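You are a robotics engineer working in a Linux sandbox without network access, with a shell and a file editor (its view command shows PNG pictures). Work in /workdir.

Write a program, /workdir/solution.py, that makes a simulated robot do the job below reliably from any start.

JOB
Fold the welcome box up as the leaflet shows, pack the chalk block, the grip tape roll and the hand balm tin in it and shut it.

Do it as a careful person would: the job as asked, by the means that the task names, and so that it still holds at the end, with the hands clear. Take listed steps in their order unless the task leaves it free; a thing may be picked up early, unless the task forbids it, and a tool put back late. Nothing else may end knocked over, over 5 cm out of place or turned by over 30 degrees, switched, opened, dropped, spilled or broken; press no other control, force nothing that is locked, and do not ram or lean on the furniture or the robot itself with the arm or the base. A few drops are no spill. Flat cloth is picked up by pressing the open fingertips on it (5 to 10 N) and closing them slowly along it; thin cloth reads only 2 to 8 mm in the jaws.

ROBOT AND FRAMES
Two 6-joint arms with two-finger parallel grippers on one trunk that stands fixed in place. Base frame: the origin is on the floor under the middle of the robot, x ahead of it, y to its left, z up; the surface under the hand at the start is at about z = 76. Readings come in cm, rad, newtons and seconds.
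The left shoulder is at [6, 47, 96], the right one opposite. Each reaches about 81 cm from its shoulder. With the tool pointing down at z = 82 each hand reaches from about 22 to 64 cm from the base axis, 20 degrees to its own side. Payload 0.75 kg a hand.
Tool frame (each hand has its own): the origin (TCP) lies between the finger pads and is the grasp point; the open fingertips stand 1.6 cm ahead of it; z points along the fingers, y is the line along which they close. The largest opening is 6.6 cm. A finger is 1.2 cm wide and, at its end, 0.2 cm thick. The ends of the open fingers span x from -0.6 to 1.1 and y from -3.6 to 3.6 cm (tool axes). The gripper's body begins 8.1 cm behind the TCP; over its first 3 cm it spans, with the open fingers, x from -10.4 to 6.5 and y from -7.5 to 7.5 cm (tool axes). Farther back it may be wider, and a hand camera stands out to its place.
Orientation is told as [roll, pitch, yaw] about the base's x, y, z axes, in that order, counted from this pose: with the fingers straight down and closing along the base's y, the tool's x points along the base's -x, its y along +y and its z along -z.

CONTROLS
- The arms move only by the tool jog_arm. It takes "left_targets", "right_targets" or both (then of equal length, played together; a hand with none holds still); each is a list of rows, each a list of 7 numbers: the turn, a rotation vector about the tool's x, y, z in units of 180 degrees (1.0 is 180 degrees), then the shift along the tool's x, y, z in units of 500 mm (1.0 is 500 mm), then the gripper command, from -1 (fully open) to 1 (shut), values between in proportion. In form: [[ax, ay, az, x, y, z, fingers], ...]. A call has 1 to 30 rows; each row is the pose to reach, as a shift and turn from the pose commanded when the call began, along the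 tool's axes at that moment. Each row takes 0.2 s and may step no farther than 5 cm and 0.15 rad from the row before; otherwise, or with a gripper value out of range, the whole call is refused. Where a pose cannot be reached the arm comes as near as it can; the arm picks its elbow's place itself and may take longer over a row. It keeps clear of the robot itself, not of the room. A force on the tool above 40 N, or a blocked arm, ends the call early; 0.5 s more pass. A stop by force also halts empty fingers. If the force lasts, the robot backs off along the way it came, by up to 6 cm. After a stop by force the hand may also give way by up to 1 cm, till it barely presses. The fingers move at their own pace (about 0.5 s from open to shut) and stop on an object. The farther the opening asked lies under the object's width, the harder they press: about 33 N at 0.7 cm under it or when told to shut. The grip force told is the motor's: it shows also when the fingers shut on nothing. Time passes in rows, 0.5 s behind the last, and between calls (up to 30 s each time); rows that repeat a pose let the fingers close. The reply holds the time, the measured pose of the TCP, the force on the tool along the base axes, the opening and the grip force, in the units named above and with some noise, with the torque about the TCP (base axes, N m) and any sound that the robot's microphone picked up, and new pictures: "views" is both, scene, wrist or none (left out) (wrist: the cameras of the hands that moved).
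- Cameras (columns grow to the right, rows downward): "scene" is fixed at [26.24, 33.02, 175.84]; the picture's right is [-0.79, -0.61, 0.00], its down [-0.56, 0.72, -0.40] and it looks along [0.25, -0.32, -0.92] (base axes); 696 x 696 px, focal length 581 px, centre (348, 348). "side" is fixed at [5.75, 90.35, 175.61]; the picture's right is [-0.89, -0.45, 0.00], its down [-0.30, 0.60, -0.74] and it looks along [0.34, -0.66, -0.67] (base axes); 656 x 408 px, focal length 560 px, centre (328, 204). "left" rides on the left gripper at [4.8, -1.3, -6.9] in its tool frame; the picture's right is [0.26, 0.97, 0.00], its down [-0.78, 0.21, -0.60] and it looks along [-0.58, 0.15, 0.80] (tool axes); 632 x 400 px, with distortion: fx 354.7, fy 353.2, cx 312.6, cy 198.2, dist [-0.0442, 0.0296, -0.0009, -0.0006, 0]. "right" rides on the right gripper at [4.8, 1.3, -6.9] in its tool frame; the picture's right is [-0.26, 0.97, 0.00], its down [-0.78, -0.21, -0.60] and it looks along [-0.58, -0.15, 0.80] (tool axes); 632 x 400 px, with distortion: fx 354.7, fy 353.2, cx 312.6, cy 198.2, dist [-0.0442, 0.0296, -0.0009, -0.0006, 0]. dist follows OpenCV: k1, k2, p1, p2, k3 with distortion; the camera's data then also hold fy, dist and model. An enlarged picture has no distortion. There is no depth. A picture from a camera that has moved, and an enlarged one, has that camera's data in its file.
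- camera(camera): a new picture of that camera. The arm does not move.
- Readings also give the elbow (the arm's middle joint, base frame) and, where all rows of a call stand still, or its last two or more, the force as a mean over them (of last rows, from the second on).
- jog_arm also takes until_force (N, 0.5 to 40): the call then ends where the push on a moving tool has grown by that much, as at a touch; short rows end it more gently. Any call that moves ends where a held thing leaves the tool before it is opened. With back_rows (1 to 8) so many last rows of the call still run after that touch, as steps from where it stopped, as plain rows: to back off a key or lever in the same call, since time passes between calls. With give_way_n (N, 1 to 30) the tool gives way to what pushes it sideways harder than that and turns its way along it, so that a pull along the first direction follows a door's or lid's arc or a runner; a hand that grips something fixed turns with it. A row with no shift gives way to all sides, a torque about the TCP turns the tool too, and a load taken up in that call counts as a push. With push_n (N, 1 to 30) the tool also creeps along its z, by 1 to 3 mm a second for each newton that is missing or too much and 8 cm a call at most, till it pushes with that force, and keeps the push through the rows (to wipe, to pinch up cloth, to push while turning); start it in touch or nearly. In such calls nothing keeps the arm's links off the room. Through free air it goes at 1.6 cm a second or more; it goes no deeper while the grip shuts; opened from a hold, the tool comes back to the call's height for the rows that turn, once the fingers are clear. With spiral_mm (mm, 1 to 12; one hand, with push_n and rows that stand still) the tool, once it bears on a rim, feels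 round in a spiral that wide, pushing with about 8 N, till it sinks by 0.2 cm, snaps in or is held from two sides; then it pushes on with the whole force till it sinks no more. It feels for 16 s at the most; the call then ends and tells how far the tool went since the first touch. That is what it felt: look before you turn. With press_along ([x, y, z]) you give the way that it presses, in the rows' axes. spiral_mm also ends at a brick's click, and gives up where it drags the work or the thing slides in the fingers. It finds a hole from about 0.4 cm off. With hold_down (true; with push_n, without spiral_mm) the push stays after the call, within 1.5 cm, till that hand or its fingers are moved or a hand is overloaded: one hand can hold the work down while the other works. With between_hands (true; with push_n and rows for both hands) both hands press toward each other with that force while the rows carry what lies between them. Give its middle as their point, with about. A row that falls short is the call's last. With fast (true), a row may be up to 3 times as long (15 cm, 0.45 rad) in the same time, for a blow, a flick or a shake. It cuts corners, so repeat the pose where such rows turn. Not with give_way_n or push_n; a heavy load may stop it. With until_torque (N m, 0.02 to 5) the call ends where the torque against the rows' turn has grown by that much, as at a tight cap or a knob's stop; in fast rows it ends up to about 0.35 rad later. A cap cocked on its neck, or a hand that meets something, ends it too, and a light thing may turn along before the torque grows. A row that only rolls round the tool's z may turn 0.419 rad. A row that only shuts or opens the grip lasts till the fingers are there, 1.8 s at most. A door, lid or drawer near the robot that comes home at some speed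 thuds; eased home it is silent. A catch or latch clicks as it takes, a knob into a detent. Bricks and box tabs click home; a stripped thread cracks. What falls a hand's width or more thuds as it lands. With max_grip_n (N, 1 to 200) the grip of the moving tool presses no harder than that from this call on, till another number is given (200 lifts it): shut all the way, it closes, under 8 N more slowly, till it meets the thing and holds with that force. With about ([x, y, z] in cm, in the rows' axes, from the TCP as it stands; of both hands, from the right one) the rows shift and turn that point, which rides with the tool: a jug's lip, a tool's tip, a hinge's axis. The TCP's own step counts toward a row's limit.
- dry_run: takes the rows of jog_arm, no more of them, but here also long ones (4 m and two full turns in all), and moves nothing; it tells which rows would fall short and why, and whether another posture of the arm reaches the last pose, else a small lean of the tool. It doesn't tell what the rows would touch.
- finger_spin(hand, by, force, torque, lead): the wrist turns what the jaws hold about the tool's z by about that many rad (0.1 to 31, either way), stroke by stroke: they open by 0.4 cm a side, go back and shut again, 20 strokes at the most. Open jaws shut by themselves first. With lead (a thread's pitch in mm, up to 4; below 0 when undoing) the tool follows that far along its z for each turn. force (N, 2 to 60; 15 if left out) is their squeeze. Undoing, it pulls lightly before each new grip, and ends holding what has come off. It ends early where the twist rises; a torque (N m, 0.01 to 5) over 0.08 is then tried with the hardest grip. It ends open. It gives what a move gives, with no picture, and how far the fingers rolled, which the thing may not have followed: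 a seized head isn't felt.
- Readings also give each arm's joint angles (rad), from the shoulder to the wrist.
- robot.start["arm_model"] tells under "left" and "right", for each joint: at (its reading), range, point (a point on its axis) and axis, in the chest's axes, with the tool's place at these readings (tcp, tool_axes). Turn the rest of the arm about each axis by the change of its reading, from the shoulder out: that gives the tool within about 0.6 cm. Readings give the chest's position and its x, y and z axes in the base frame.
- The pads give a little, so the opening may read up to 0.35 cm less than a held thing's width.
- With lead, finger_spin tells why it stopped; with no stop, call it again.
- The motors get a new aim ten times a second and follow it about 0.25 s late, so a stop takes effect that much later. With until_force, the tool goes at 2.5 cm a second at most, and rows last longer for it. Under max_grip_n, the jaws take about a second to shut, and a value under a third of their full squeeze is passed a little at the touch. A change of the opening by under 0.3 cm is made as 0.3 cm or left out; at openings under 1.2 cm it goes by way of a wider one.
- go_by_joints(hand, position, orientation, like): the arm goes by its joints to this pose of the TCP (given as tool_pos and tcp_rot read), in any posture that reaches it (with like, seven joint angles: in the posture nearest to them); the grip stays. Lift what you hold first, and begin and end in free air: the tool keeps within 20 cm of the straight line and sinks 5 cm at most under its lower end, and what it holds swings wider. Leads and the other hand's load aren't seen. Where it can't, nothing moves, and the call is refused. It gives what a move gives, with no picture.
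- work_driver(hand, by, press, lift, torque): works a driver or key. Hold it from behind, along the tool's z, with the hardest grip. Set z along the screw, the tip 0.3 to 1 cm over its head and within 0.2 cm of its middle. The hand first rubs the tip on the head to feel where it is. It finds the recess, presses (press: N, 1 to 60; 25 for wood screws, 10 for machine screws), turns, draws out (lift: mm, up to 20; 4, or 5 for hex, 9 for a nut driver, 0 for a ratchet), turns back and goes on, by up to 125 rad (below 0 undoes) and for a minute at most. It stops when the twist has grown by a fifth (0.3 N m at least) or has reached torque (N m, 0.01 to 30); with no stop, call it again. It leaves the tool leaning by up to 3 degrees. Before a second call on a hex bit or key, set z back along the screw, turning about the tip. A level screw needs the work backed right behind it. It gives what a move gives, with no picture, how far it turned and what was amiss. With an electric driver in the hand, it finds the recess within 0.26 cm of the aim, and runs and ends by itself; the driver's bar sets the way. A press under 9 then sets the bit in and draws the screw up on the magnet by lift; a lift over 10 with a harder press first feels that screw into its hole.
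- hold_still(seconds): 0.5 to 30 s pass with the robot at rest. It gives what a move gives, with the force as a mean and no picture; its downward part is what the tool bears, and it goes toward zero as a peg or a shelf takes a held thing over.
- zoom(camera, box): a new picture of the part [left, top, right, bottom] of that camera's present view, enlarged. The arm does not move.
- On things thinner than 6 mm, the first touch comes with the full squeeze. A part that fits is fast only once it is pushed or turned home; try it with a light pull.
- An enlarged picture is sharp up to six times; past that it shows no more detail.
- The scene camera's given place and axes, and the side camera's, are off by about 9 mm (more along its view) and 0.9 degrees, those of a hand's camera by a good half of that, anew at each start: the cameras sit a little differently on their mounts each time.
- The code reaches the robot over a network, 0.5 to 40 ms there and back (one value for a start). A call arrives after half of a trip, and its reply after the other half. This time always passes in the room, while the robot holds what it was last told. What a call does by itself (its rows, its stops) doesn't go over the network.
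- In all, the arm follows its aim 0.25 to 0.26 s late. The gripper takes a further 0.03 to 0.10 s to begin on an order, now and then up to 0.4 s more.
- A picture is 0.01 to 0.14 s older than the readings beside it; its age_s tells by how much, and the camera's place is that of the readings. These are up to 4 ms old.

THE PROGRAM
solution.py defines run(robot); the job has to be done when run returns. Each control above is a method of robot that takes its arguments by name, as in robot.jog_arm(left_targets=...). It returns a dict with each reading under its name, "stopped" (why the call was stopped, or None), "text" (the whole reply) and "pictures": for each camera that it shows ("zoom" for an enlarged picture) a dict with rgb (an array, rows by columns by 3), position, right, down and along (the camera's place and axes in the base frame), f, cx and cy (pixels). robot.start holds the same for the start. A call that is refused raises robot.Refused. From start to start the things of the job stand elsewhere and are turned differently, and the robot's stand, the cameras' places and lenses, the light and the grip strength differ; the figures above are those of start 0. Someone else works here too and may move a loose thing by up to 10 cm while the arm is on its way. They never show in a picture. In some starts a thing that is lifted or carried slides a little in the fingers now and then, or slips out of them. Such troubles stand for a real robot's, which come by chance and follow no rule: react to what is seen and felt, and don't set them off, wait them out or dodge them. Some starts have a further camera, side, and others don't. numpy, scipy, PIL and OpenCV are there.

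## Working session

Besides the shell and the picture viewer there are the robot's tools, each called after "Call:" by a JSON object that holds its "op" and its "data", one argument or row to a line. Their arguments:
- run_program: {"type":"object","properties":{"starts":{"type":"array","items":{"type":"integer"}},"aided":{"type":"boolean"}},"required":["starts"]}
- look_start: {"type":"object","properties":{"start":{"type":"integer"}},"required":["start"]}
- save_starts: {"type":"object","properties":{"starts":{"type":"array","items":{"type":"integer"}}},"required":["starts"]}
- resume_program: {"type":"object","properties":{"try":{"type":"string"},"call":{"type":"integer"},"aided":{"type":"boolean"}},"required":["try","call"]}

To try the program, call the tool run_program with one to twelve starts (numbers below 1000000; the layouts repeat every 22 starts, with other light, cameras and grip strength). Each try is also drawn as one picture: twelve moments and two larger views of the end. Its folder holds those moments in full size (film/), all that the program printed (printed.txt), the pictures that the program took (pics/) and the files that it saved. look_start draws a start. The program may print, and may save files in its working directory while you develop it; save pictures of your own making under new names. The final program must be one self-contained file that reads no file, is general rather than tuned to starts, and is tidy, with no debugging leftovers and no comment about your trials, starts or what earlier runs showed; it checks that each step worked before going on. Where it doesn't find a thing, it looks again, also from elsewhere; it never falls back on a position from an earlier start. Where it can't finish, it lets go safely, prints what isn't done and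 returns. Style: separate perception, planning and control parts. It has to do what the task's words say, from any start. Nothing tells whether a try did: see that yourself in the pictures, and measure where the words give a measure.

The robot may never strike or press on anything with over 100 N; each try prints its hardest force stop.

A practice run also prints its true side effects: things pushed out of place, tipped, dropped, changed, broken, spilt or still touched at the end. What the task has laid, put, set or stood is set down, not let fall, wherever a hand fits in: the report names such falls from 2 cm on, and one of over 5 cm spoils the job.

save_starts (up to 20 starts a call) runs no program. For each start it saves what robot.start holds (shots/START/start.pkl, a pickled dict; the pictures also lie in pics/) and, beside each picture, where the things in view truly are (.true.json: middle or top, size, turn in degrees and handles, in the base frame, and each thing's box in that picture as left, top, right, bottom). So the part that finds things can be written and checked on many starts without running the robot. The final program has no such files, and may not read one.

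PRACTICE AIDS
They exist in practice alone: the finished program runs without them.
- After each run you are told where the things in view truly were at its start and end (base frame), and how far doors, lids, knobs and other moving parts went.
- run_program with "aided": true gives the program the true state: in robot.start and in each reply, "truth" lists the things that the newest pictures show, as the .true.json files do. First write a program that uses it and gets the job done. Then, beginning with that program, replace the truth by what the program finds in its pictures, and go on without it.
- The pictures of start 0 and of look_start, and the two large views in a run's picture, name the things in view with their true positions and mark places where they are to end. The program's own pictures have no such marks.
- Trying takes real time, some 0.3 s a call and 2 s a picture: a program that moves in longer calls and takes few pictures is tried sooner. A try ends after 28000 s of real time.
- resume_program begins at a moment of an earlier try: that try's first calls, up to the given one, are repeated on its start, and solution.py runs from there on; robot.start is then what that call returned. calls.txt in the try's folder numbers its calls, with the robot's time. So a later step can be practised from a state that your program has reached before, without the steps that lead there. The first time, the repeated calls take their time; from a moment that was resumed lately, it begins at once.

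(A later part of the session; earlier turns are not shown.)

```bash
cd /workdir && ls && wc -l a_geo.py b_see.py c_plan.py d_hand.py e_job.py dev.py e.py mk.py && cat a_geo.py
```

```text
a_geo.py
b_see.py
b_see_old.py
c_plan.py
cal0.py
d_hand.py
dev.py
e.py
e_job.py
fit0.py
fitarm.py
geo.py
lg.sh
lib0.py
lib1.py
mk.py
mk.sh
montage.py
pics
plot.py
rect.py
runs
shots
solution.py
start0
sub.py
t_obs.py
t_see.py
top.py
v
  287 a_geo.py
  344 b_see.py
  127 c_plan.py
  113 d_hand.py
   85 e_job.py
   86 dev.py
   26 e.py
    8 mk.py
 1076 total
"""Fold the welcome box, pack the chalk block, the grip tape roll and the hand balm tin, and shut it."""
import math

import cv2
import numpy as np
from scipy.spatial.transform import Rotation

# ----------------------------------------------------------------------------------------------
# Geometry (cm, degrees unless a name says otherwise)
# ----------------------------------------------------------------------------------------------

UP = np.array([0.0, 0.0, 1.0])
TABLE = 76.0
CARD = 0.3


class Trouble(Exception):
    """A step can't be done."""


def sind(a):
    return math.sin(math.radians(a))


def cosd(a):
    return math.cos(math.radians(a))


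def atan2d(y, x):
    return math.degrees(math.atan2(y, x))


def wrap(a):
    return (a + 180) % 360 - 180


def norm(v):
    return float(np.linalg.norm(v))


def unit(v):
    return np.asarray(v, float) / norm(v)


def heading(a):
    return np.array([cosd(a), sind(a), 0.0])


def turn(vector):
    return cv2.Rodrigues(np.array(vector, float))[0]


def turn_vector(matrix):
    return Rotation.from_matrix(matrix).as_rotvec()


def about(axis, degrees):
    return turn(np.asarray(axis, float) * math.radians(degrees))


def axes_from(z, x):
    z = unit(z)
    x = unit(np.asarray(x, float) - z * (z @ x))
    return np.column_stack([x, np.cross(z, x), z])


def within(polygon, points):
    """Which of the points lie inside the polygon."""
    a = np.asarray(polygon, float)
    b = np.roll(a, -1, 0)
    x, y = points[:, :1], points[:, 1:2]
    rise = np.where(b[:, 1] == a[:, 1], 1.0, b[:, 1] - a[:, 1])
    crossed = ((a[:, 1] > y) != (b[:, 1] > y)) & (x < a[:, 0] + (y - a[:, 1]) * (b[:, 0] - a[:, 0]) / rise)
    return crossed.sum(1) % 2 == 1


# ----------------------------------------------------------------------------------------------
# Model of the box: x to its right, y towards the lid, the origin under the middle of the base
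# ----------------------------------------------------------------------------------------------

def mirrored(half):
    return half + [(-x, y) for x, y in reversed(half)]


def blank_pattern():
    """name: (parent, middle of its crease, the way outward, outline), as the blank lies flat."""
    panels = {
        'base': (None, None, None, mirrored([(8.65, -7.16), (8.65, 7.16)])),
        'front': ('base', (0, -7.16), (0, -1), mirrored([(8.8, -7.16), (8.8, -11.47)])),
        'top': ('front', (0, -11.47), (0, -1), mirrored([(8.4, -11.47), (8.4, -12.14)])),
        'inner': ('top', (0, -12.14), (0, -1), mirrored(
            [(8.4, -12.14), (8.1, -16.22), (6.5, -16.22), (6.33, -16.52), (3.2, -16.52), (3.05, -16.22)])),
        'back': ('base', (0, 7.16), (0, 1), mirrored([(8.65, 7.16), (8.65, 11.47)])),
        'lid': ('back', (0, 11.47), (0, 1), mirrored([(8.3, 11.47), (8.3, 24.8)])),
        'flap': ('lid', (0, 24.8), (0, 1), mirrored([(7.73, 24.8), (6.58, 28.26)])),
    }
    right = {
        'side': ('base', (8.65, 0), (1, 0), [(8.65, -6.9), (12.96, -6.9), (12.96, 6.9), (8.65, 6.9)]),
        'front ear': ('side', (10.9, -6.83), (0, -1),
                      [(9.0, -6.83), (9.0, -12.39), (11.77, -12.39), (12.78, -10.4), (12.78, -6.83)]),
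        'back ear': ('side', (10.9, 6.83), (0, 1),
                     [(9.0, 6.83), (9.0, 11.85), (11.8, 11.85), (12.78, 9.85), (12.78, 6.83)]),
        'wing': ('lid', (8.22, 19), (1, 0), [(8.22, 24.05), (11.73, 22.75), (11.73, 15.9), (11.02, 14.55),
                                            (10.33, 13.46), (9.66, 12.73), (8.95, 12.23), (8.22, 12.1)]),
    }
    for side, s in (('left ', -1), ('right ', 1)):
        for name, (parent, (hx, hy), (ox, oy), outline) in right.items():
            parent = side + parent if parent == 'side' else parent
            panels[side + name] = (parent, (s * hx, hy), (s * ox, oy), [(s * x, y) for x, y in outline])
    return panels


PANELS = blank_pattern()
FLAPS = [name for name in PANELS if name != 'base']


def lineage(name):
    """The flaps whose creases carry this panel, itself included."""
    return [] if name == 'base' else lineage(PANELS[name][0]) + [name]


def carried_by(flaps):
    return [name for name in PANELS if set(flaps) & set(lineage(name))]


class Box:
    """Where the blank lies and how far each crease is bent (0 is flat, 90 is done)."""

    def __init__(self, x, y, yaw, angles=None):
        self.origin, self.yaw = np.array([x, y, TABLE]), float(yaw)
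        self.axes = about(UP, yaw)
        self.angles = {**dict.fromkeys(FLAPS, 0.0), **(angles or {})}
        self._placings = {'base': (self.axes, self.origin)}

    def bent(self, angles):
        return Box(*self.origin[:2], self.yaw, {**self.angles, **angles})

    def moved(self, x, y, yaw):
        return Box(x, y, yaw, self.angles)

    def at(self, x, y, z=0.0):
        return self.origin + self.axes @ np.array([x, y, z], float)

    def placing(self, name):
        """The rotation and the shift that take a point of the flat pattern into the base frame."""
        if name not in self._placings:
            parent, crease, outward, _ = PANELS[name]
            axes, shift = self.placing(parent)
            fold = about([outward[1], -outward[0], 0], self.angles[name])
            pivot = np.array([*crease, CARD / 2])
            self._placings[name] = axes @ fold, shift + axes @ (pivot - fold @ pivot)
        return self._placings[name]

    def on(self, name, x, y, z=CARD / 2):
        axes, shift = self.placing(name)
        return shift + axes @ np.array([x, y, z], float)

    def crease(self, name):
        """A flap's crease: its middle, its axis, and the way that the flap points when it is unbent."""
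        parent, crease, outward, _ = PANELS[name]
        axes, _ = self.placing(parent)
        return self.on(parent, *crease), axes @ [outward[1], -outward[0], 0], axes @ [*outward, 0]


# ----------------------------------------------------------------------------------------------
# Model of an arm. A pose is that of the point between the fingertips, where they truly are.
# ----------------------------------------------------------------------------------------------

DOWN = np.diag([-1.0, 1.0, -1.0])
TIP = np.array([0.27, 0.0, 1.6])
OPEN = 6.6


def spin_y(a):
    c, s = math.cos(a), math.sin(a)
    return np.array([[c, 0, s], [0, 1, 0], [-s, 0, c]])


def spin_z(a):
    c, s = math.cos(a), math.sin(a)
    return np.array([[c, -s, 0], [s, c, 0], [0, 0, 1]])


def picture_pose(picture):
    left, _, right = np.linalg.svd(np.column_stack([picture['right'], picture['down'], picture['along']]))
    return np.array(picture['position'], float), left @ right


class ArmModel:
    """Kinematics of one arm, with the errors of its joint zeros, of its foot and of its camera mount."""

    UPPER, KINK, FORE, HAND = math.hypot(30, 6), math.atan2(6, 30), 30.0, 20.0
    STIFFNESS = np.array([77.0, 130.0, 300.0, 50.0, 60.0, 40.0])  # N m / rad
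    WORK = np.array([42.0, 10.0, TABLE])

    def __init__(self, hand, start):
        given = start['arm_model'][hand]
        self.hand, self.side = hand, -1 if hand == 'left' else 1
        self.shoulder = np.array([6.0, -47.0 * self.side, 96.0])
        self.range = np.delete(np.array(given['range'], float), 2, 0)
        self.error = np.zeros(18)
        tcp, axes = self.read_pose(start)
        place, view = picture_pose(start['pictures'][hand])
        self.mount = axes.T @ (place - tcp), axes.T @ view

    def read_pose(self, reply):
        axes = Rotation.from_euler('xyz', reply[self.hand + '_tcp_rot']).as_matrix() @ DOWN
        return np.array(reply[self.hand + '_tool_pos'], float), axes

    def read_joints(self, reply):
        told = np.delete(np.array(reply[self.hand + '_joint angles'], float), 2)
        finer = self.nominal_joints(*self.read_pose(reply), near=told)
        return finer if finer is not None and np.abs(finer - told).max() < 0.01 else told

    def picture_joints(self, picture, reply):
        """The joints at the moment of a picture, which was taken at about these readings."""
        place, view = picture_pose(picture)
        axes, near = view @ self.mount[1].T, self.read_joints(reply)
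        finer = self.nominal_joints(place - axes @ self.mount[0], axes, near)
        return near if finer is None else finer

    def nominal(self, q):
        swing = spin_z(self.side * q[0])
        fore = swing @ spin_y(q[1] + q[2])
        axes = fore @ spin_z(self.side * q[3]) @ spin_y(q[4]) @ spin_z(self.side * q[5])
        elbow = self.shoulder + self.UPPER * (swing @ spin_y(q[1] + self.KINK))[:, 2]
        return elbow + self.FORE * fore[:, 2] + self.HAND * axes[:, 2], axes

    def nominal_joints(self, tcp, axes, near=None):
        wrist = tcp - self.HAND * axes[:, 2] - self.shoulder
        bend = (wrist @ wrist - self.UPPER ** 2 - self.FORE ** 2) / (2 * self.UPPER * self.FORE)
        if abs(bend) > 1:
            return None
        swing, elbow = math.atan2(wrist[1], wrist[0]), math.acos(bend)
        lift = (math.atan2(math.hypot(*wrist[:2]), wrist[2])
                - math.atan2(self.FORE * math.sin(elbow), self.UPPER + self.FORE * math.cos(elbow)))
        m = (spin_z(swing) @ spin_y(lift + elbow)).T @ axes
        q = np.array([self.side * swing, lift - self.KINK, elbow + self.KINK, self.side * math.atan2(m[1, 2], m[0, 2]),
                      math.acos(np.clip(m[2, 2], -1, 1)), self.side * math.atan2(m[2, 1], -m[2, 0])])
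        return q if near is None else near + (q - near + np.pi) % (2 * np.pi) - np.pi

    def tool(self, q, error=None):
        error = self.error if error is None else error
        tcp, axes = self.nominal(q + error[:6])
        foot = turn(error[9:12])
        return foot @ (tcp - self.WORK) + self.WORK + error[6:9], foot @ axes

    def tip(self, q):
        tcp, axes = self.tool(q)
        return tcp + axes @ TIP, axes

    def camera(self, q, error):
        tcp, axes = self.tool(q, error)
        return tcp + axes @ (self.mount[0] + error[12:15]), axes @ self.mount[1] @ turn(error[15:18])

    def joints(self, tip, axes, near=None):
        """The readings at which the fingertips truly have this pose, or None."""
        foot = turn(self.error[9:12]).T
        tcp = foot @ (tip - axes @ TIP - self.WORK - self.error[6:9]) + self.WORK
        q = self.nominal_joints(tcp, foot @ axes, None if near is None else near + self.error[:6])
        return None if q is None else q - self.error[:6]

    def margin(self, q):
        """How far the nearest joint is from its end, or the elbow from straight (rad)."""
        if q is None:
            return -1.0
        return min((q - self.range[:, 0]).min(), (self.range[:, 1] - q).min(), q[2] - self.KINK - 0.2, q[4] - 0.1)

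    def slack(self, q):
        """How far each joint sags under the arm's weight, and the half width of its dead band (rad)."""
        along = self.nominal(q)[1][:, 2] @ heading(math.degrees(self.side * q[0]))
        fore = math.sin(q[1] + q[2]) + 0.35 * along
        upper = 0.55 * math.sin(q[1] + self.KINK) + 0.45 * fore
        return (np.array([0, 0.0018 - 0.0348 * upper, -0.0038 - 0.0022 * fore, 0, 0, 0]),
                np.array([0.0026, 0.0064 + 0.0175 * upper, 0.0089 - 0.0013 * fore, 0.0031, 0.0041, 0.0028]))

    def jacobian(self, q):
        """The fingertips' shift (cm) for each joint's turn (rad)."""
        def tip(joints):
            tcp, axes = self.nominal(joints)
            return tcp + axes @ TIP
        return np.column_stack([(tip(q + step) - tip(q)) / 1e-4 for step in 1e-4 * np.eye(6)])

    def wind_up(self, q, force):
        """How far the joints' aims have to lead for the fingertips to push with this force (N)."""
        return self.jacobian(q).T @ force / 100 / self.STIFFNESS if np.any(force) else np.zeros(6)
```

```bash
cd /workdir && cat b_see.py
```

```text
# ----------------------------------------------------------------------------------------------
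# Perception
# ----------------------------------------------------------------------------------------------

BLUE = 0.16


def sample(image, pixels, outside=0):
    return cv2.remap(image, pixels[..., 0].astype('f4'), pixels[..., 1].astype('f4'), cv2.INTER_LINEAR,
                     borderMode=cv2.BORDER_CONSTANT, borderValue=outside)


def fill(mask, corners):
    cv2.fillPoly(mask, [np.round(np.asarray(corners) * 16).astype(np.int32)], 1, shift=4)
    return mask


class View:
    """A picture freed of distortion, with its blueness: blue less red, as it is and as a share of the two."""

    def __init__(self, picture):
        self.focal = np.array([picture['f'], picture.get('fy', picture['f'])])
        self.centre = np.array([picture['cx'], picture['cy']])
        self.given = picture_pose(picture)
        lens = np.vstack([np.c_[np.diag(self.focal), self.centre], [0, 0, 1]]), picture.get('dist', np.zeros(5))
        self.rgb = cv2.undistort(picture['rgb'], *lens)
        self.hidden = (cv2.undistort(np.full(self.rgb.shape[:2], 255, np.uint8), *lens) < 250).astype(np.uint8)
        smooth = cv2.GaussianBlur(self.rgb.astype('f4'), (0, 0), 0.7)
        self.excess = smooth[..., 2] - smooth[..., 0]
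        self.blue = self.excess / (smooth[..., 2] + smooth[..., 0] + 12)
        rows, columns = np.indices(self.hidden.shape)
        self.rays = np.dstack([(np.dstack([columns, rows]) - self.centre) / self.focal, np.ones(rows.shape)])

    def project(self, pose, points):
        local = (points - pose[0]) @ pose[1]
        return local[..., :2] / np.maximum(local[..., 2:], 0.1) * self.focal + self.centre

    def hide_fingers(self, pose, tool, opening):
        mask = np.zeros_like(self.hidden)
        corners = [(-0.35, 0, 1.65), (0.9, 0, 1.65), (-0.35, 0.25, 1.65), (0.9, 0.25, 1.65),
                   (-1.6, 0, -5.8), (2.2, 0, -5.8), (-1.6, 3.2, -5.8), (2.2, 3.2, -5.8)]
        for side in (-1, 1):
            points = np.array([(x, side * (opening / 2 + y), z) for x, y, z in corners]) @ tool[1].T + tool[0]
            fill(mask, cv2.convexHull(self.project(pose, points).astype('f4')))
        self.hidden |= cv2.dilate(mask, np.ones((9, 9), np.uint8))


def borders(name):
    """A panel's borders: the two ends, the way out of the panel, and whether the card is cut there."""
    outline = np.array(PANELS[name][3], float)
    creases = [PANELS[flap][1:3] for flap in FLAPS if name in (flap, PANELS[flap][0])]
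    for a, b in zip(outline, np.roll(outline, -1, 0)):
        middle, way = (a + b) / 2, unit([b[1] - a[1], a[0] - b[0]])
        way = -way if within(outline, middle[None] + 0.02 * way)[0] else way
        yield a, b, way, not any(abs(way @ out) > 0.99 and abs((middle - at) @ out) < 0.1 for at, out in creases)


def facets(name):
    """A panel's surfaces: corners, normal, and whether it is printed blue."""
    outline = PANELS[name][3]
    faces = [([(x, y, z) for x, y in outline], (0, 0, up), True) for z, up in ((0, -1), (CARD, 1))]
    faces += [([(*a, 0), (*b, 0), (*b, CARD), (*a, CARD)], (*way, 0), not cut) for a, b, way, cut in borders(name)]
    return [(np.array(corners, float), np.array(normal, float), printed) for corners, normal, printed in faces]


def border_points(name, step=0.4):
    """Rows of x, y, the way out of the panel, and whether the card is cut there."""
    rows = []
    for a, b, way, cut in borders(name):
        count = int((norm(b - a) - 0.4) / step) + 1 if norm(b - a) > 0.6 else 0
        rows += [(*((a + b) / 2 + unit(b - a) * step * (i - (count - 1) / 2)), *way, cut) for i in range(count)]
    return np.array(rows)


FACETS = {name: facets(name) for name in PANELS}
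BORDER_POINTS = {name: border_points(name) for name in PANELS}


def in_front(corners, nearest=1.0):
    """The part of a polygon, given in a camera's frame, that lies before the camera."""
    kept = []
    for a, b in zip(corners, np.roll(corners, -1, 0)):
        if a[2] >= nearest:
            kept.append(a)
        if (a[2] >= nearest) != (b[2] >= nearest):
            kept.append(a + (b - a) * (nearest - a[2]) / (b[2] - a[2]))
    return np.array(kept)


def paint(view, pose, box, names, canvas=None):
    """Draws panels over a canvas that holds, for each pixel, one over its depth and whether it is blue."""
    nearness, blue = [layer.copy() for layer in canvas] if canvas else np.zeros((2, *view.hidden.shape), 'f4')
    size = np.array(view.hidden.shape[::-1])
    for name in names:
        axes, shift = box.placing(name)
        axes, shift = pose[1].T @ axes, (shift - pose[0]) @ pose[1]
        for corners, normal, printed in FACETS[name]:
            corners, normal = corners @ axes.T + shift, axes @ normal
            offset = corners[0] @ normal
            corners = in_front(corners) if corners[:, 2].min() < 1 else corners
            if offset > -1e-3 or len(corners) < 3:
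                continue
            pixels = corners[:, :2] / corners[:, 2:] * view.focal + view.centre
            low, high = np.clip([pixels.min(0), pixels.max(0) + 2], 0, size).astype(int)
            if (high > low).all():
                part = slice(low[1], high[1]), slice(low[0], high[0])
                near = np.clip(view.rays[part] @ normal / offset, 1 / corners[:, 2].max(), 1 / corners[:, 2].min())
                drawn = (fill(np.zeros(near.shape, np.uint8), pixels - low) > 0) & (near > nearness[part])
                nearness[part][drawn], blue[part][drawn] = near[drawn], printed
    return nearness, blue


class Outline:
    """The points of the box's borders at which a camera should see blue end."""

    def __init__(self, view, pose, box, names):
        owners, flat, ways, senses = [], [], [], []
        for name in names:
            points, way, cut = np.split(BORDER_POINTS[name], [2, 4], 1)
            axes, shift = box.placing(name)
            eye = (pose[0] - shift) @ axes
            cut, end_shows, near = cut[:, 0] > 0, ((eye[:2] - points) * way).sum(1) > 0, CARD * (eye[2] > CARD / 2)
            for chosen, level, sense in ((cut | ~end_shows, near, 1), (~cut & end_shows, CARD - near, 1),
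                                         (cut & end_shows, CARD - near, -1)):
                owners += [name] * chosen.sum()
                senses += [sense * (1 if near else -1)] * chosen.sum()
                flat.append(np.c_[points[chosen], np.full(chosen.sum(), level)])
                ways.append(np.c_[way[chosen], np.zeros(chosen.sum())])
        self.names, self.flat = np.array(owners), np.vstack(flat)
        self.alongs = np.cross(np.vstack(ways), UP) * np.array(senses)[:, None]
        points, pixels, normals = self.drawn(view, pose, box)
        nearness, blue = paint(view, pose, box, PANELS)
        track = pixels[:, None] + np.array([-3.5, -1.8, 1.6, 2.4])[:, None] * normals[:, None]
        blue, depth = sample(blue, track), (points - pose[0]) @ pose[1][:, 2]
        keep = ((blue[:, :2] > 0.6).all(1) & (blue[:, 2:] < 0.4).all(1) & (depth > 3)
                & (sample(nearness, pixels[:, None])[:, 0] * (depth - 0.6) < 1))
        self.names, self.flat, self.alongs = self.names[keep], self.flat[keep], self.alongs[keep]

    def drawn(self, view, pose, box):
        """The points, their pixels and the ways in the picture in which the blue ends."""
        points, alongs = np.zeros_like(self.flat), np.zeros_like(self.flat)
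        for name in set(self.names):
            mine, (axes, shift) = self.names == name, box.placing(name)
            points[mine], alongs[mine] = self.flat[mine] @ axes.T + shift, self.alongs[mine] @ axes.T
        pixels = view.project(pose, points)
        along = view.project(pose, points + 0.02 * alongs) - pixels
        return points, pixels, np.c_[along[:, 1], -along[:, 0]] / (np.linalg.norm(along, axis=1, keepdims=True) + 1e-9)


def blue_ends(view, pixels, normals, radii):
    """How far along its normal from each pixel the blue ends, and whether it does within the radius."""
    steps = np.arange(-math.ceil(radii.max()) - 3, math.ceil(radii.max()) + 3.1, 0.5)
    track = pixels[:, None] + steps[None, :, None] * normals[:, None]
    excess, share, blocked = sample(view.excess, track), sample(view.blue, track), sample(view.hidden, track, 1) > 0
    fall, places = excess[:, 4:-8] - excess[:, 8:-4], steps[6:-6]
    likely = ((share[:, :-12] > BLUE) & (share[:, 10:-2] < 0.08) & ~blocked[:, :-12] & ~blocked[:, 12:]
              & (np.abs(places) <= radii[:, None]) & (fall > 3))
    strength = fall / np.maximum(excess[:, :-12] - excess[:, 10:-2], 6)
    score = likely * np.minimum(strength, 1) * np.exp(-(places / radii[:, None]) ** 2)
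    rows, best = np.arange(len(pixels))[:, None], score.argmax(1)[:, None]
    near = np.clip(best + np.arange(-5, 6), 0, len(places) - 1)
    weights = np.maximum(fall[rows, near] - 0.5 * fall[rows, near].max(1, keepdims=True), 0) + 1e-6
    return (places[near] * weights).sum(1) / weights.sum(1), score.max(1) > 0


def likeliest_bend(view, pose, box, choices):
    """Of several settings of the same creases, the one whose drawing is most like the picture."""
    moving = carried_by(choices[0])
    evidence = np.clip((view.blue - 0.08) / 0.1, -1, 1) * (1 - view.hidden)
    rest = paint(view, pose, box, [name for name in PANELS if name not in moving])
    return max(choices, key=lambda angles: (paint(view, pose, box.bent(angles), moving, rest)[1] * evidence).sum())


class TableMap:
    """A picture laid onto the table top as a grid."""

    CELL, CORNER, SHAPE = 0.5, np.array([10.0, -45.0]), (170, 250)
    PLACES = np.stack(np.indices(SHAPE), -1) * CELL + CORNER

    def __init__(self, view, pose, height=TABLE):
        self.eye = pose[0]
        pixels = view.project(pose, np.dstack([self.PLACES, np.full(self.SHAPE, height)]))
        self.rgb, self.seen = sample(view.rgb, pixels).astype('f4'), sample(view.hidden, pixels, 1) == 0
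        self.blue = sample(view.blue, pixels) * self.seen

    def stamp(self, box, eye=None):
        """The cells round a box's origin that it covers, from above or as seen from an eye."""
        shape = np.zeros((131, 131), np.uint8)
        for name, (_, _, _, outline) in PANELS.items():
            corners = np.array([box.on(name, x, y) for x, y in outline])
            if eye is not None:
                corners = eye + (corners - eye) * (eye[2] - TABLE) / np.maximum(eye[2] - corners[:, 2:], 2)
            fill(shape, ((corners - box.origin)[:, :2] / self.CELL + 65)[:, ::-1])
        return shape

    def find(self, box, turns, spread=np.inf):
        """The box, turned by one of these angles and shifted by about so much, that best explains the blue."""
        evidence = (self.blue > BLUE).astype('f4') - (self.blue < -0.06)
        strayed = 10 * (np.linalg.norm(self.PLACES - box.origin[:2], axis=2) / spread) ** 2
        best = -np.inf, box
        for yaw in box.yaw + np.asarray(turns):
            shape = self.stamp(box.moved(*box.origin[:2], yaw), self.eye)
            rim = cv2.dilate(shape, np.ones((7, 7), np.uint8)) - shape
            score = cv2.filter2D(evidence, -1, shape.astype('f4') - rim, borderType=cv2.BORDER_CONSTANT) - strayed
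            cell = np.unravel_index(score.argmax(), score.shape)
            if score[cell] > best[0]:
                best = score[cell], box.moved(*self.PLACES[cell], yaw)
        return best[1]


class Tracker:
    """One estimate, with its covariance, of the cameras' and the arms' errors and of the box."""

    PARTS = {'left': slice(0, 18), 'right': slice(18, 36), 'scene': slice(36, 42)}
    POSE, ANGLES, SIZE = slice(42, 45), slice(45, 45 + len(FLAPS)), 45 + len(FLAPS)

    def __init__(self, models, box):
        self.models = models
        joints, mount = [0.03, 0.02, 0.02, 0.06, 0.04, 0.04], [0.45] * 3 + [0.007] * 3
        spread = (joints + [0.01, 0.01, 0.3, 0.005, 0.005, 1e-4] + mount + joints + [0.5, 0.5, 0.3, 0.005, 0.005, 0.01]
                  + mount + [0.9] * 3 + [0.015] * 3 + [2.0, 2.0, 4.0] + [0.05] * len(FLAPS))
        self.state, self.cover = self.holding(np.zeros(self.SIZE), box), np.diag(np.square(spread))
        self.support, self.strayed, self.loose = {}, 0.0, []

    @property
    def box(self):
        return self.box_of(self.state)

    def box_of(self, state):
        return Box(*state[self.POSE], dict(zip(FLAPS, state[self.ANGLES])))

    def holding(self, state, box):
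        return np.r_[state[:self.POSE.start], box.origin[:2], box.yaw, [box.angles[name] for name in FLAPS]]

    def doubt(self, name):
        i = self.ANGLES.start + FLAPS.index(name)
        return math.sqrt(self.cover[i, i])

    def expect(self, box, shift=0.0, loose=(), stirred=0.0):
        """The box should now be like this, give or take a shift and a little at each crease. Each loose entry
        names creases that bend together, and the least and the most that they may stand at."""
        self.state, self.strayed = self.holding(self.state, box), math.hypot(self.strayed, shift)
        self.loose += [entry for entry in loose if entry not in self.loose]
        unknown = [name for names, _, _ in loose for name in names]
        more = [10 if name in unknown else stirred if box.angles[name] > 3 else stirred / 5 for name in FLAPS]
        self.cover += np.diag(np.square([0.0] * self.POSE.start + [shift, shift, 3 * shift] + more))

    def view_of(self, camera, picture, reply=None):
        """A picture, ready for use, with the joints at which a hand's camera took it."""
        view = View(picture)
        view.camera, view.joints = camera, None
        if camera in self.models:
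            view.joints = self.models[camera].picture_joints(picture, reply)
            view.hide_fingers(self.pose_of(view), self.models[camera].tool(view.joints), reply[camera + '_grip_width'])
        return view

    def pose_of(self, view, state=None):
        """Where the camera truly stood; a longer state ends with a wobble of this one picture."""
        state = self.state if state is None else state
        error = state[self.PARTS[view.camera]]
        if view.joints is None:
            place, axes = view.given[0] + error[:3], turn(error[3:]) @ view.given[1]
        else:
            place, axes = self.models[view.camera].camera(view.joints, error)
        wobble = state[self.SIZE:] if len(state) > self.SIZE else np.zeros(6)
        return place + wobble[:3], turn(wobble[3:]) @ axes

    def slopes(self, view, state, names, points, normals):
        """How far each point moves along its normal in the picture for a change of each part of the state."""
        box, pose = self.box_of(state), self.pose_of(view, state)
        local = (points - pose[0]) @ pose[1]
        depth = np.maximum(local[:, 2:], 0.1)
        pull = np.c_[normals, -(normals * local[:, :2]).sum(1, keepdims=True) / depth] * view.focal[0] / depth
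        pull = pull @ pose[1].T
        by_camera = -np.c_[pull, np.cross(points - pose[0], pull)]
        slopes = np.zeros((len(points), self.SIZE + 6))
        slopes[:, self.SIZE:] = by_camera
        for i in range(self.PARTS[view.camera].start, self.PARTS[view.camera].stop):
            place, axes = self.pose_of(view, state + 1e-4 * (np.arange(len(state)) == i))
            small = axes @ pose[1].T
            slopes[:, i] = by_camera @ np.r_[place - pose[0], small[2, 1], small[0, 2], small[1, 0]] / 1e-4
        slopes[:, self.POSE] = np.c_[pull[:, :2], np.radians(np.cross(points - box.origin, pull)[:, 2])]
        for i, flap in enumerate(FLAPS, self.ANGLES.start):
            carried = np.isin(names, carried_by([flap]))
            pivot, axis, _ = box.crease(flap)
            slopes[carried, i] = np.radians(np.cross(points[carried] - pivot, pull[carried]) @ axis)
        return slopes

    def fit(self, view, guess, names, radii):
        """Draws the estimate, from a guess, onto these panels' borders, seeking them within ever fewer pixels."""
        prior, state = np.r_[guess[:self.SIZE], np.zeros(6)], np.r_[guess, np.zeros(6)][:self.SIZE + 6]
        prior[:self.POSE.start] = self.state[:self.POSE.start]
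        cover = np.diag(np.r_[np.zeros(self.SIZE), [0.03 ** 2] * 3, [0.0015 ** 2] * 3])
        cover[:self.SIZE, :self.SIZE] = self.cover
        known = np.linalg.inv(cover)
        for i, widest in enumerate(radii):
            pose, box = self.pose_of(view, state), self.box_of(state)
            if i % 2 == 0:
                outline = Outline(view, pose, box, names)
            if not len(outline.names):
                return state, self.cover, {}
            points, pixels, normals = outline.drawn(view, pose, box)
            slopes = self.slopes(view, state, outline.names, points, normals)
            radius = np.minimum(3 + 3 * np.sqrt(((slopes @ cover) * slopes).sum(1)), widest)
            offsets, found = blue_ends(view, pixels, normals, radius)
            scale, change = np.maximum(radius / 5, 0.7), np.zeros(len(state))
            for _ in range(5):
                weights = found / (4 * (scale ** 2 + (offsets - slopes @ change) ** 2))
                system = known + slopes.T @ (slopes * weights[:, None])
                change = np.linalg.solve(system, slopes.T @ (weights * offsets) - known @ (state - prior))
            state = state + change
        shown = (sample(view.hidden, np.stack([pixels - 4 * normals, pixels + 4 * normals], 1), 1) == 0).all(1)
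        met = shown & found & (np.abs(offsets - slopes @ change) < 1.5)
        self.drawing = pixels, shown, met
        return state, np.linalg.inv(system)[:self.SIZE, :self.SIZE], {
            name: np.array([met[outline.names == name].sum(), shown[outline.names == name].sum()]) for name in PANELS}

    def observe(self, view):
        """Takes a picture in if the estimate can be made to explain it, loose creases included; tells whether."""
        guess, radii = self.state, (45, 32, 22, 14, 9, 6, 4, 3)
        if self.strayed > 0.7:
            turns = np.arange(-1, 1.01, 0.1) * 9 * self.strayed
            guess = self.holding(guess, TableMap(view, self.pose_of(view)).find(self.box, turns, self.strayed))
        if self.loose:
            moving = carried_by([name for names, _, _ in self.loose for name in names])
            guess, radii = self.fit(view, guess, [name for name in PANELS if name not in moving], radii)[0], radii[4:]
            for names, least, most in self.loose:
                choices = [dict.fromkeys(names, angle) for angle in np.arange(least, most + 1, 2.5 / len(names))]
                box = self.box_of(guess)
                box = box.bent(likeliest_bend(view, self.pose_of(view, guess), box, choices))
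                guess[:self.SIZE] = self.holding(guess, box)
        state, cover, self.support = self.fit(view, guess, list(PANELS), radii)
        if not self.borne_out(PANELS, 30) or not all(self.borne_out(carried_by(names), 6) for names, _, _ in self.loose):
            return False
        self.state, self.cover, self.strayed, self.loose = state[:self.SIZE], cover, 0.0, []
        for hand, model in self.models.items():
            model.error = self.state[self.PARTS[hand]].copy()
        return True

    def borne_out(self, names, least):
        """Whether the last picture showed these panels' borders where the estimate has them."""
        met, shown = sum((self.support.get(name, 0) for name in names), np.zeros(2))
        return met >= max(least, 0.55 * shown)
```

```bash
cd /workdir && cat c_plan.py d_hand.py
```

```text
# ----------------------------------------------------------------------------------------------
# Planning
# ----------------------------------------------------------------------------------------------

class Step:
    """A pose of the fingertips, with the opening asked for and the force that they are to push with."""

    def __init__(self, tip, axes, opening=None, force=(0.0, 0.0, 0.0)):
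        self.tip, self.axes, self.opening, self.force = np.array(tip, float), axes, opening, np.array(force, float)

    def shifted(self, shift, opening=None):
        return Step(self.tip + shift, self.axes, self.opening if opening is None else opening)

    def turned(self, pivot, axis, degrees):
        rotation = about(axis, degrees)
        return Step(pivot + rotation @ (self.tip - pivot), rotation @ self.axes, self.opening, self.force)

    def using(self, opening=None, force=None):
        return Step(self.tip, self.axes, self.opening if opening is None else opening,
                    self.force if force is None else force)


def ease(model, steps):
    """How far the arm stays from its limits (rad) along the steps; below 0 where it can't follow them."""
    least, q = np.inf, None
    for step in steps:
        q = model.joints(step.tip, step.axes, q)
        least = min(least, model.margin(q))
        if least < 0:
            break
    return least


def easiest(model, plans):
    """Of several lists of steps, the one that the arm follows with most to spare."""
    def merit(steps):
        spare = ease(model, steps)
        if spare < 0:
            return spare - 10
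        return min(spare, 0.35) - 0.05 * max(abs(model.joints(s.tip, s.axes)[5]) for s in steps)
    best = max(plans, key=merit)
    if ease(model, best) < 0:
        raise Trouble('the %s arm cannot reach' % model.hand)
    return best


def view_from(model, target, twist, distance, lean=0.0, roll=0.0, lowest=TABLE + 9):
    """A pose from which the hand's camera sees the target past its fingers; twist 0 looks away from the shoulder."""
    outward = unit((target - model.shoulder) * [1, 1, 0])
    axes = about(UP, atan2d(outward[1], outward[0]) + twist) @ about([1, 0, 0], roll) @ about([0, 1, 0], lean) @ DOWN
    sight = axes @ model.mount[1] @ unit([0.0, -0.15, 1.0])
    tip = target - distance * sight + axes @ (TIP - model.mount[0])
    tip = np.maximum(tip, [30, -np.inf, lowest])
    for _ in range(40):
        if ease(model, [Step(tip, axes)]) > 0.1:
            return Step(tip, axes, OPEN)
        tip = tip - unit((tip - model.shoulder) * [1, 1, 0])
    return None


class Jaws:
    """Poses of jaws that close across a crease, in the plane that the flap swings in."""

    def __init__(self, box, name, facing, along=0.0):
        pivot, self.axis, self.out = box.crease(name)
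        self.pivot, self.rise, self.facing = pivot + along * self.axis, np.cross(self.axis, self.out), facing

    def towards(self, angle):
        """The way that the flap points when it is bent by this angle."""
        return self.out * cosd(angle) + self.rise * sind(angle)

    def axes(self, angle):
        return axes_from(-self.towards(angle), self.facing * self.axis)

    def middle(self, out, up, angle, opening, force=(0, 0, 0)):
        """The jaws, parallel to a flap at this angle, with the middle between the tips here."""
        return Step(self.pivot + out * self.out + up * self.rise, self.axes(angle), opening, force)

    def inner(self, out, up, angle, gap, opening=None, force=(0, 0, 0)):
        """The same with the inner fingertip here and the outer one a gap away."""
        step = self.middle(out, up, angle, gap if opening is None else opening, force)
        step.tip += gap / 2 * self.towards(angle - 90)
        return step

    def along_flap(self, angle, reach, opening, force=(0, 0, 0)):
        """The jaws round a flap at this angle, their tips this far from the crease."""
        return self.middle(reach * cosd(angle), reach * sind(angle), angle, opening, force)


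LEVEL = 90 - atan2d(CARD, OPEN)


def pinch_setting(jaws, width, press):
    """The outer tip nudges the edge of a flat flap, the inner one presses on the card behind the crease."""
    inner, low = width - OPEN - 0.3, CARD / 2
    return [jaws.inner(inner + 0.7, low + 1.5, LEVEL - 1.5, OPEN),
            jaws.inner(inner + 0.6, low + 0.2, LEVEL - 1.5, OPEN),
            jaws.inner(inner, low + 0.17, LEVEL - 1.5, OPEN),
            jaws.inner(inner, low, LEVEL - 0.5, OPEN, force=-press / 2 * UP),
            jaws.inner(inner, low, LEVEL, OPEN, force=-press * (UP + 0.4 * jaws.out))]


def pinch_roll(jaws, width, gap, start, top, press):
    """The hand rolls over its inner tip and the outer one, squeezing the edge, carries the flap up."""
    steps, deep = [], width * sind(start)
    behind = gap - width * cosd(start)
    for angle in np.arange(start, top + 1, 3.0):
        edge = np.array([behind + width * cosd(angle), width * sind(angle)])
        gap = math.sqrt(edge @ edge - deep ** 2)
        roll = atan2d(edge[1], edge[0]) - atan2d(deep, gap)
        shove = 0.3 + 0.5 * (angle - start) / (top - start)
        steps.append(jaws.inner(-behind - shove, CARD / 2 + 0.2 * sind(roll), LEVEL + 0.3 + roll, gap, 0,
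                                -press * (UP + 0.4 * jaws.out)))
    return steps


def scoop(jaws, width, angle):
    """The jaws shut on a flap that stands part way up, and rise with its edge until it is upright between them."""
    edge, low = width * cosd(angle), 0.4
    gap = min(edge + 1.6, OPEN)
    steps = [jaws.inner(edge + 0.8 - gap, width * sind(angle) + 1.5, 90, gap), jaws.inner(edge + 0.8 - gap, low, 90, gap)]
    for now in np.linspace(angle, 90, 9):
        rise = width * (sind(now) - sind(angle))
        gap = (width * sind(angle) - low) * cosd(now) / sind(now) + CARD / sind(now)
        steps.append(jaws.inner(width * cosd(now) + CARD / 2 - gap, low + rise, 90, gap, 0))
    return steps

# ----------------------------------------------------------------------------------------------
# Control: moving one arm
# ----------------------------------------------------------------------------------------------

class Hand:
    """Moves the fingertips along steps, leading each joint by its sag, its dead band and its load."""

    def __init__(self, robot, name):
        self.robot, self.name, self.reply = robot, name, robot.start
        self.model = ArmModel(name, robot.start)
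        self.q = self.model.read_joints(self.reply)
        self.aim, self.band, self.force, self.opening = None, np.zeros(6), np.zeros(3), OPEN

    @property
    def gap(self):
        return self.reply[self.name + '_grip_width']

    @property
    def squeeze(self):
        return self.reply[self.name + '_gripper_force']

    @property
    def meant(self):
        return Step(*self.model.tip(self.q), self.opening, self.force)

    @property
    def actual(self):
        return Step(*self.model.tip(self.model.read_joints(self.reply)), self.opening)

    @property
    def lag(self):
        return self.actual.tip - self.meant.tip

    def adopt(self, aim):
        """The robot now aims at this pose, and is where its readings say."""
        self.aim, self.q, self.force = aim, self.model.read_joints(self.reply), np.zeros(3)
        sag, band = self.model.slack(self.q)
        aimed = self.model.nominal_joints(*aim, near=self.q)
        self.band = np.zeros(6) if aimed is None else np.clip((aimed - self.q - sag) / band, -1, 1)

    def place_by_joints(self, tcp, axes):
        """Goes to a pose as the readings tell it, which also settles where the robot aims."""
        orientation = Rotation.from_matrix(axes @ DOWN).as_euler('xyz')
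        self.reply = self.robot.go_by_joints(hand=self.name, position=tcp.tolist(), orientation=orientation.tolist())
        self.adopt((tcp, axes))

    def rows(self, steps, pace):
        """For each row: the pose to aim at, the opening, and the joints, dead bands and force that go with it."""
        model, rows = self.model, []
        last, q, band, force = self.meant, self.q, self.band, self.force
        for step in steps:
            twist = turn_vector(last.axes.T @ step.axes)
            count = math.ceil(max(norm(step.tip - last.tip) / pace, norm(twist) / min(0.11, 0.02 + pace / 10),
                                  norm(step.force - last.force) / 6, 1e-3))
            opening = last.opening if step.opening is None else step.opening
            for share in np.arange(1, count + 1) / count:
                new = model.joints(last.tip + share * (step.tip - last.tip), last.axes @ turn(share * twist), q)
                if new is None:
                    raise Trouble('the %s arm cannot reach' % self.name)
                push = last.force + share * (step.force - last.force)
                sag, width = model.slack(new)
                lead = model.wind_up(new, push)
                swung = np.clip(band + (new - q + 0.1 * (lead - model.wind_up(new, force))) / 4e-4, -1, 1)
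                if np.abs((swung - band) * width).max() > 0.012:
                    aim = q + model.slack(q)[0] + width * swung + model.wind_up(q, force)
                    rows.append((model.nominal(aim), rows[-1][1] if rows else self.opening, q, swung, force))
                q, band, force = new, swung, push
                rows.append((model.nominal(q + sag + width * band + lead), opening, q, band, force))
            last = step.using(opening)
        return rows

    def follow(self, steps, pace=1.0, wait=0, **options):
        """Plays the steps, about so many cm a row, then waits so many rows; tells whether nothing stopped them."""
        rows = self.rows(steps, pace)
        rows += rows[-1:] * wait
        for first in range(0, len(rows), 30):
            batch, (tcp, axes) = rows[first:first + 30], self.aim
            targets = [[*(turn_vector(axes.T @ to_axes) / np.pi).tolist(), *((to - tcp) @ axes / 50).tolist(),
                        float(np.clip(1 - 2 * opening / OPEN, -1, 1))] for (to, to_axes), opening, *_ in batch]
            self.reply = self.robot.jog_arm(**{self.name + '_targets': targets}, views='none', **options)
            self.aim, self.opening, self.q, self.band, self.force = batch[-1]
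            if self.reply['stopped']:
                self.opening = self.opening if self.squeeze > 10 else self.gap
                self.adopt(self.model.read_pose(self.reply))
                return False
        return True

    def grip(self, opening, wait=3, **options):
        return self.follow([self.meant.using(opening)], wait=wait, **options)

    def way_to(self, goal, height):
        """Steps up to a height, across with the wrist turning the way that its joints allow, and down to the goal."""
        start = self.meant.using(force=np.zeros(3))
        end = self.model.joints(goal.tip, goal.axes)
        if end is None:
            raise Trouble('the %s arm cannot reach' % self.name)
        first, last = start.tip + UP * max(height - start.tip[2], 0), goal.tip + UP * max(height - goal.tip[2], 0)
        steps = [Step(first, start.axes)]
        count = math.ceil(max(np.abs(end - self.q).max() / 0.3, norm(last - first) / 10, 1))
        for share in np.arange(1, count + 1) / count:
            tip, axes = self.model.tip(self.q + share * (end - self.q))
            tip[2] = first[2] + share * (last[2] - first[2])
            steps.append(Step(tip, axes, goal.opening))
        for step in steps:
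            for _ in range(20):
                if ease(self.model, [step]) < 0:
                    step.tip -= 0.5 * unit((step.tip - self.model.shoulder) * [1, 1, 0])
        return steps + [goal]

    def travel(self, goal, height=TABLE + 9, **options):
        return self.follow(self.way_to(goal, height), pace=3.5, **options)
```

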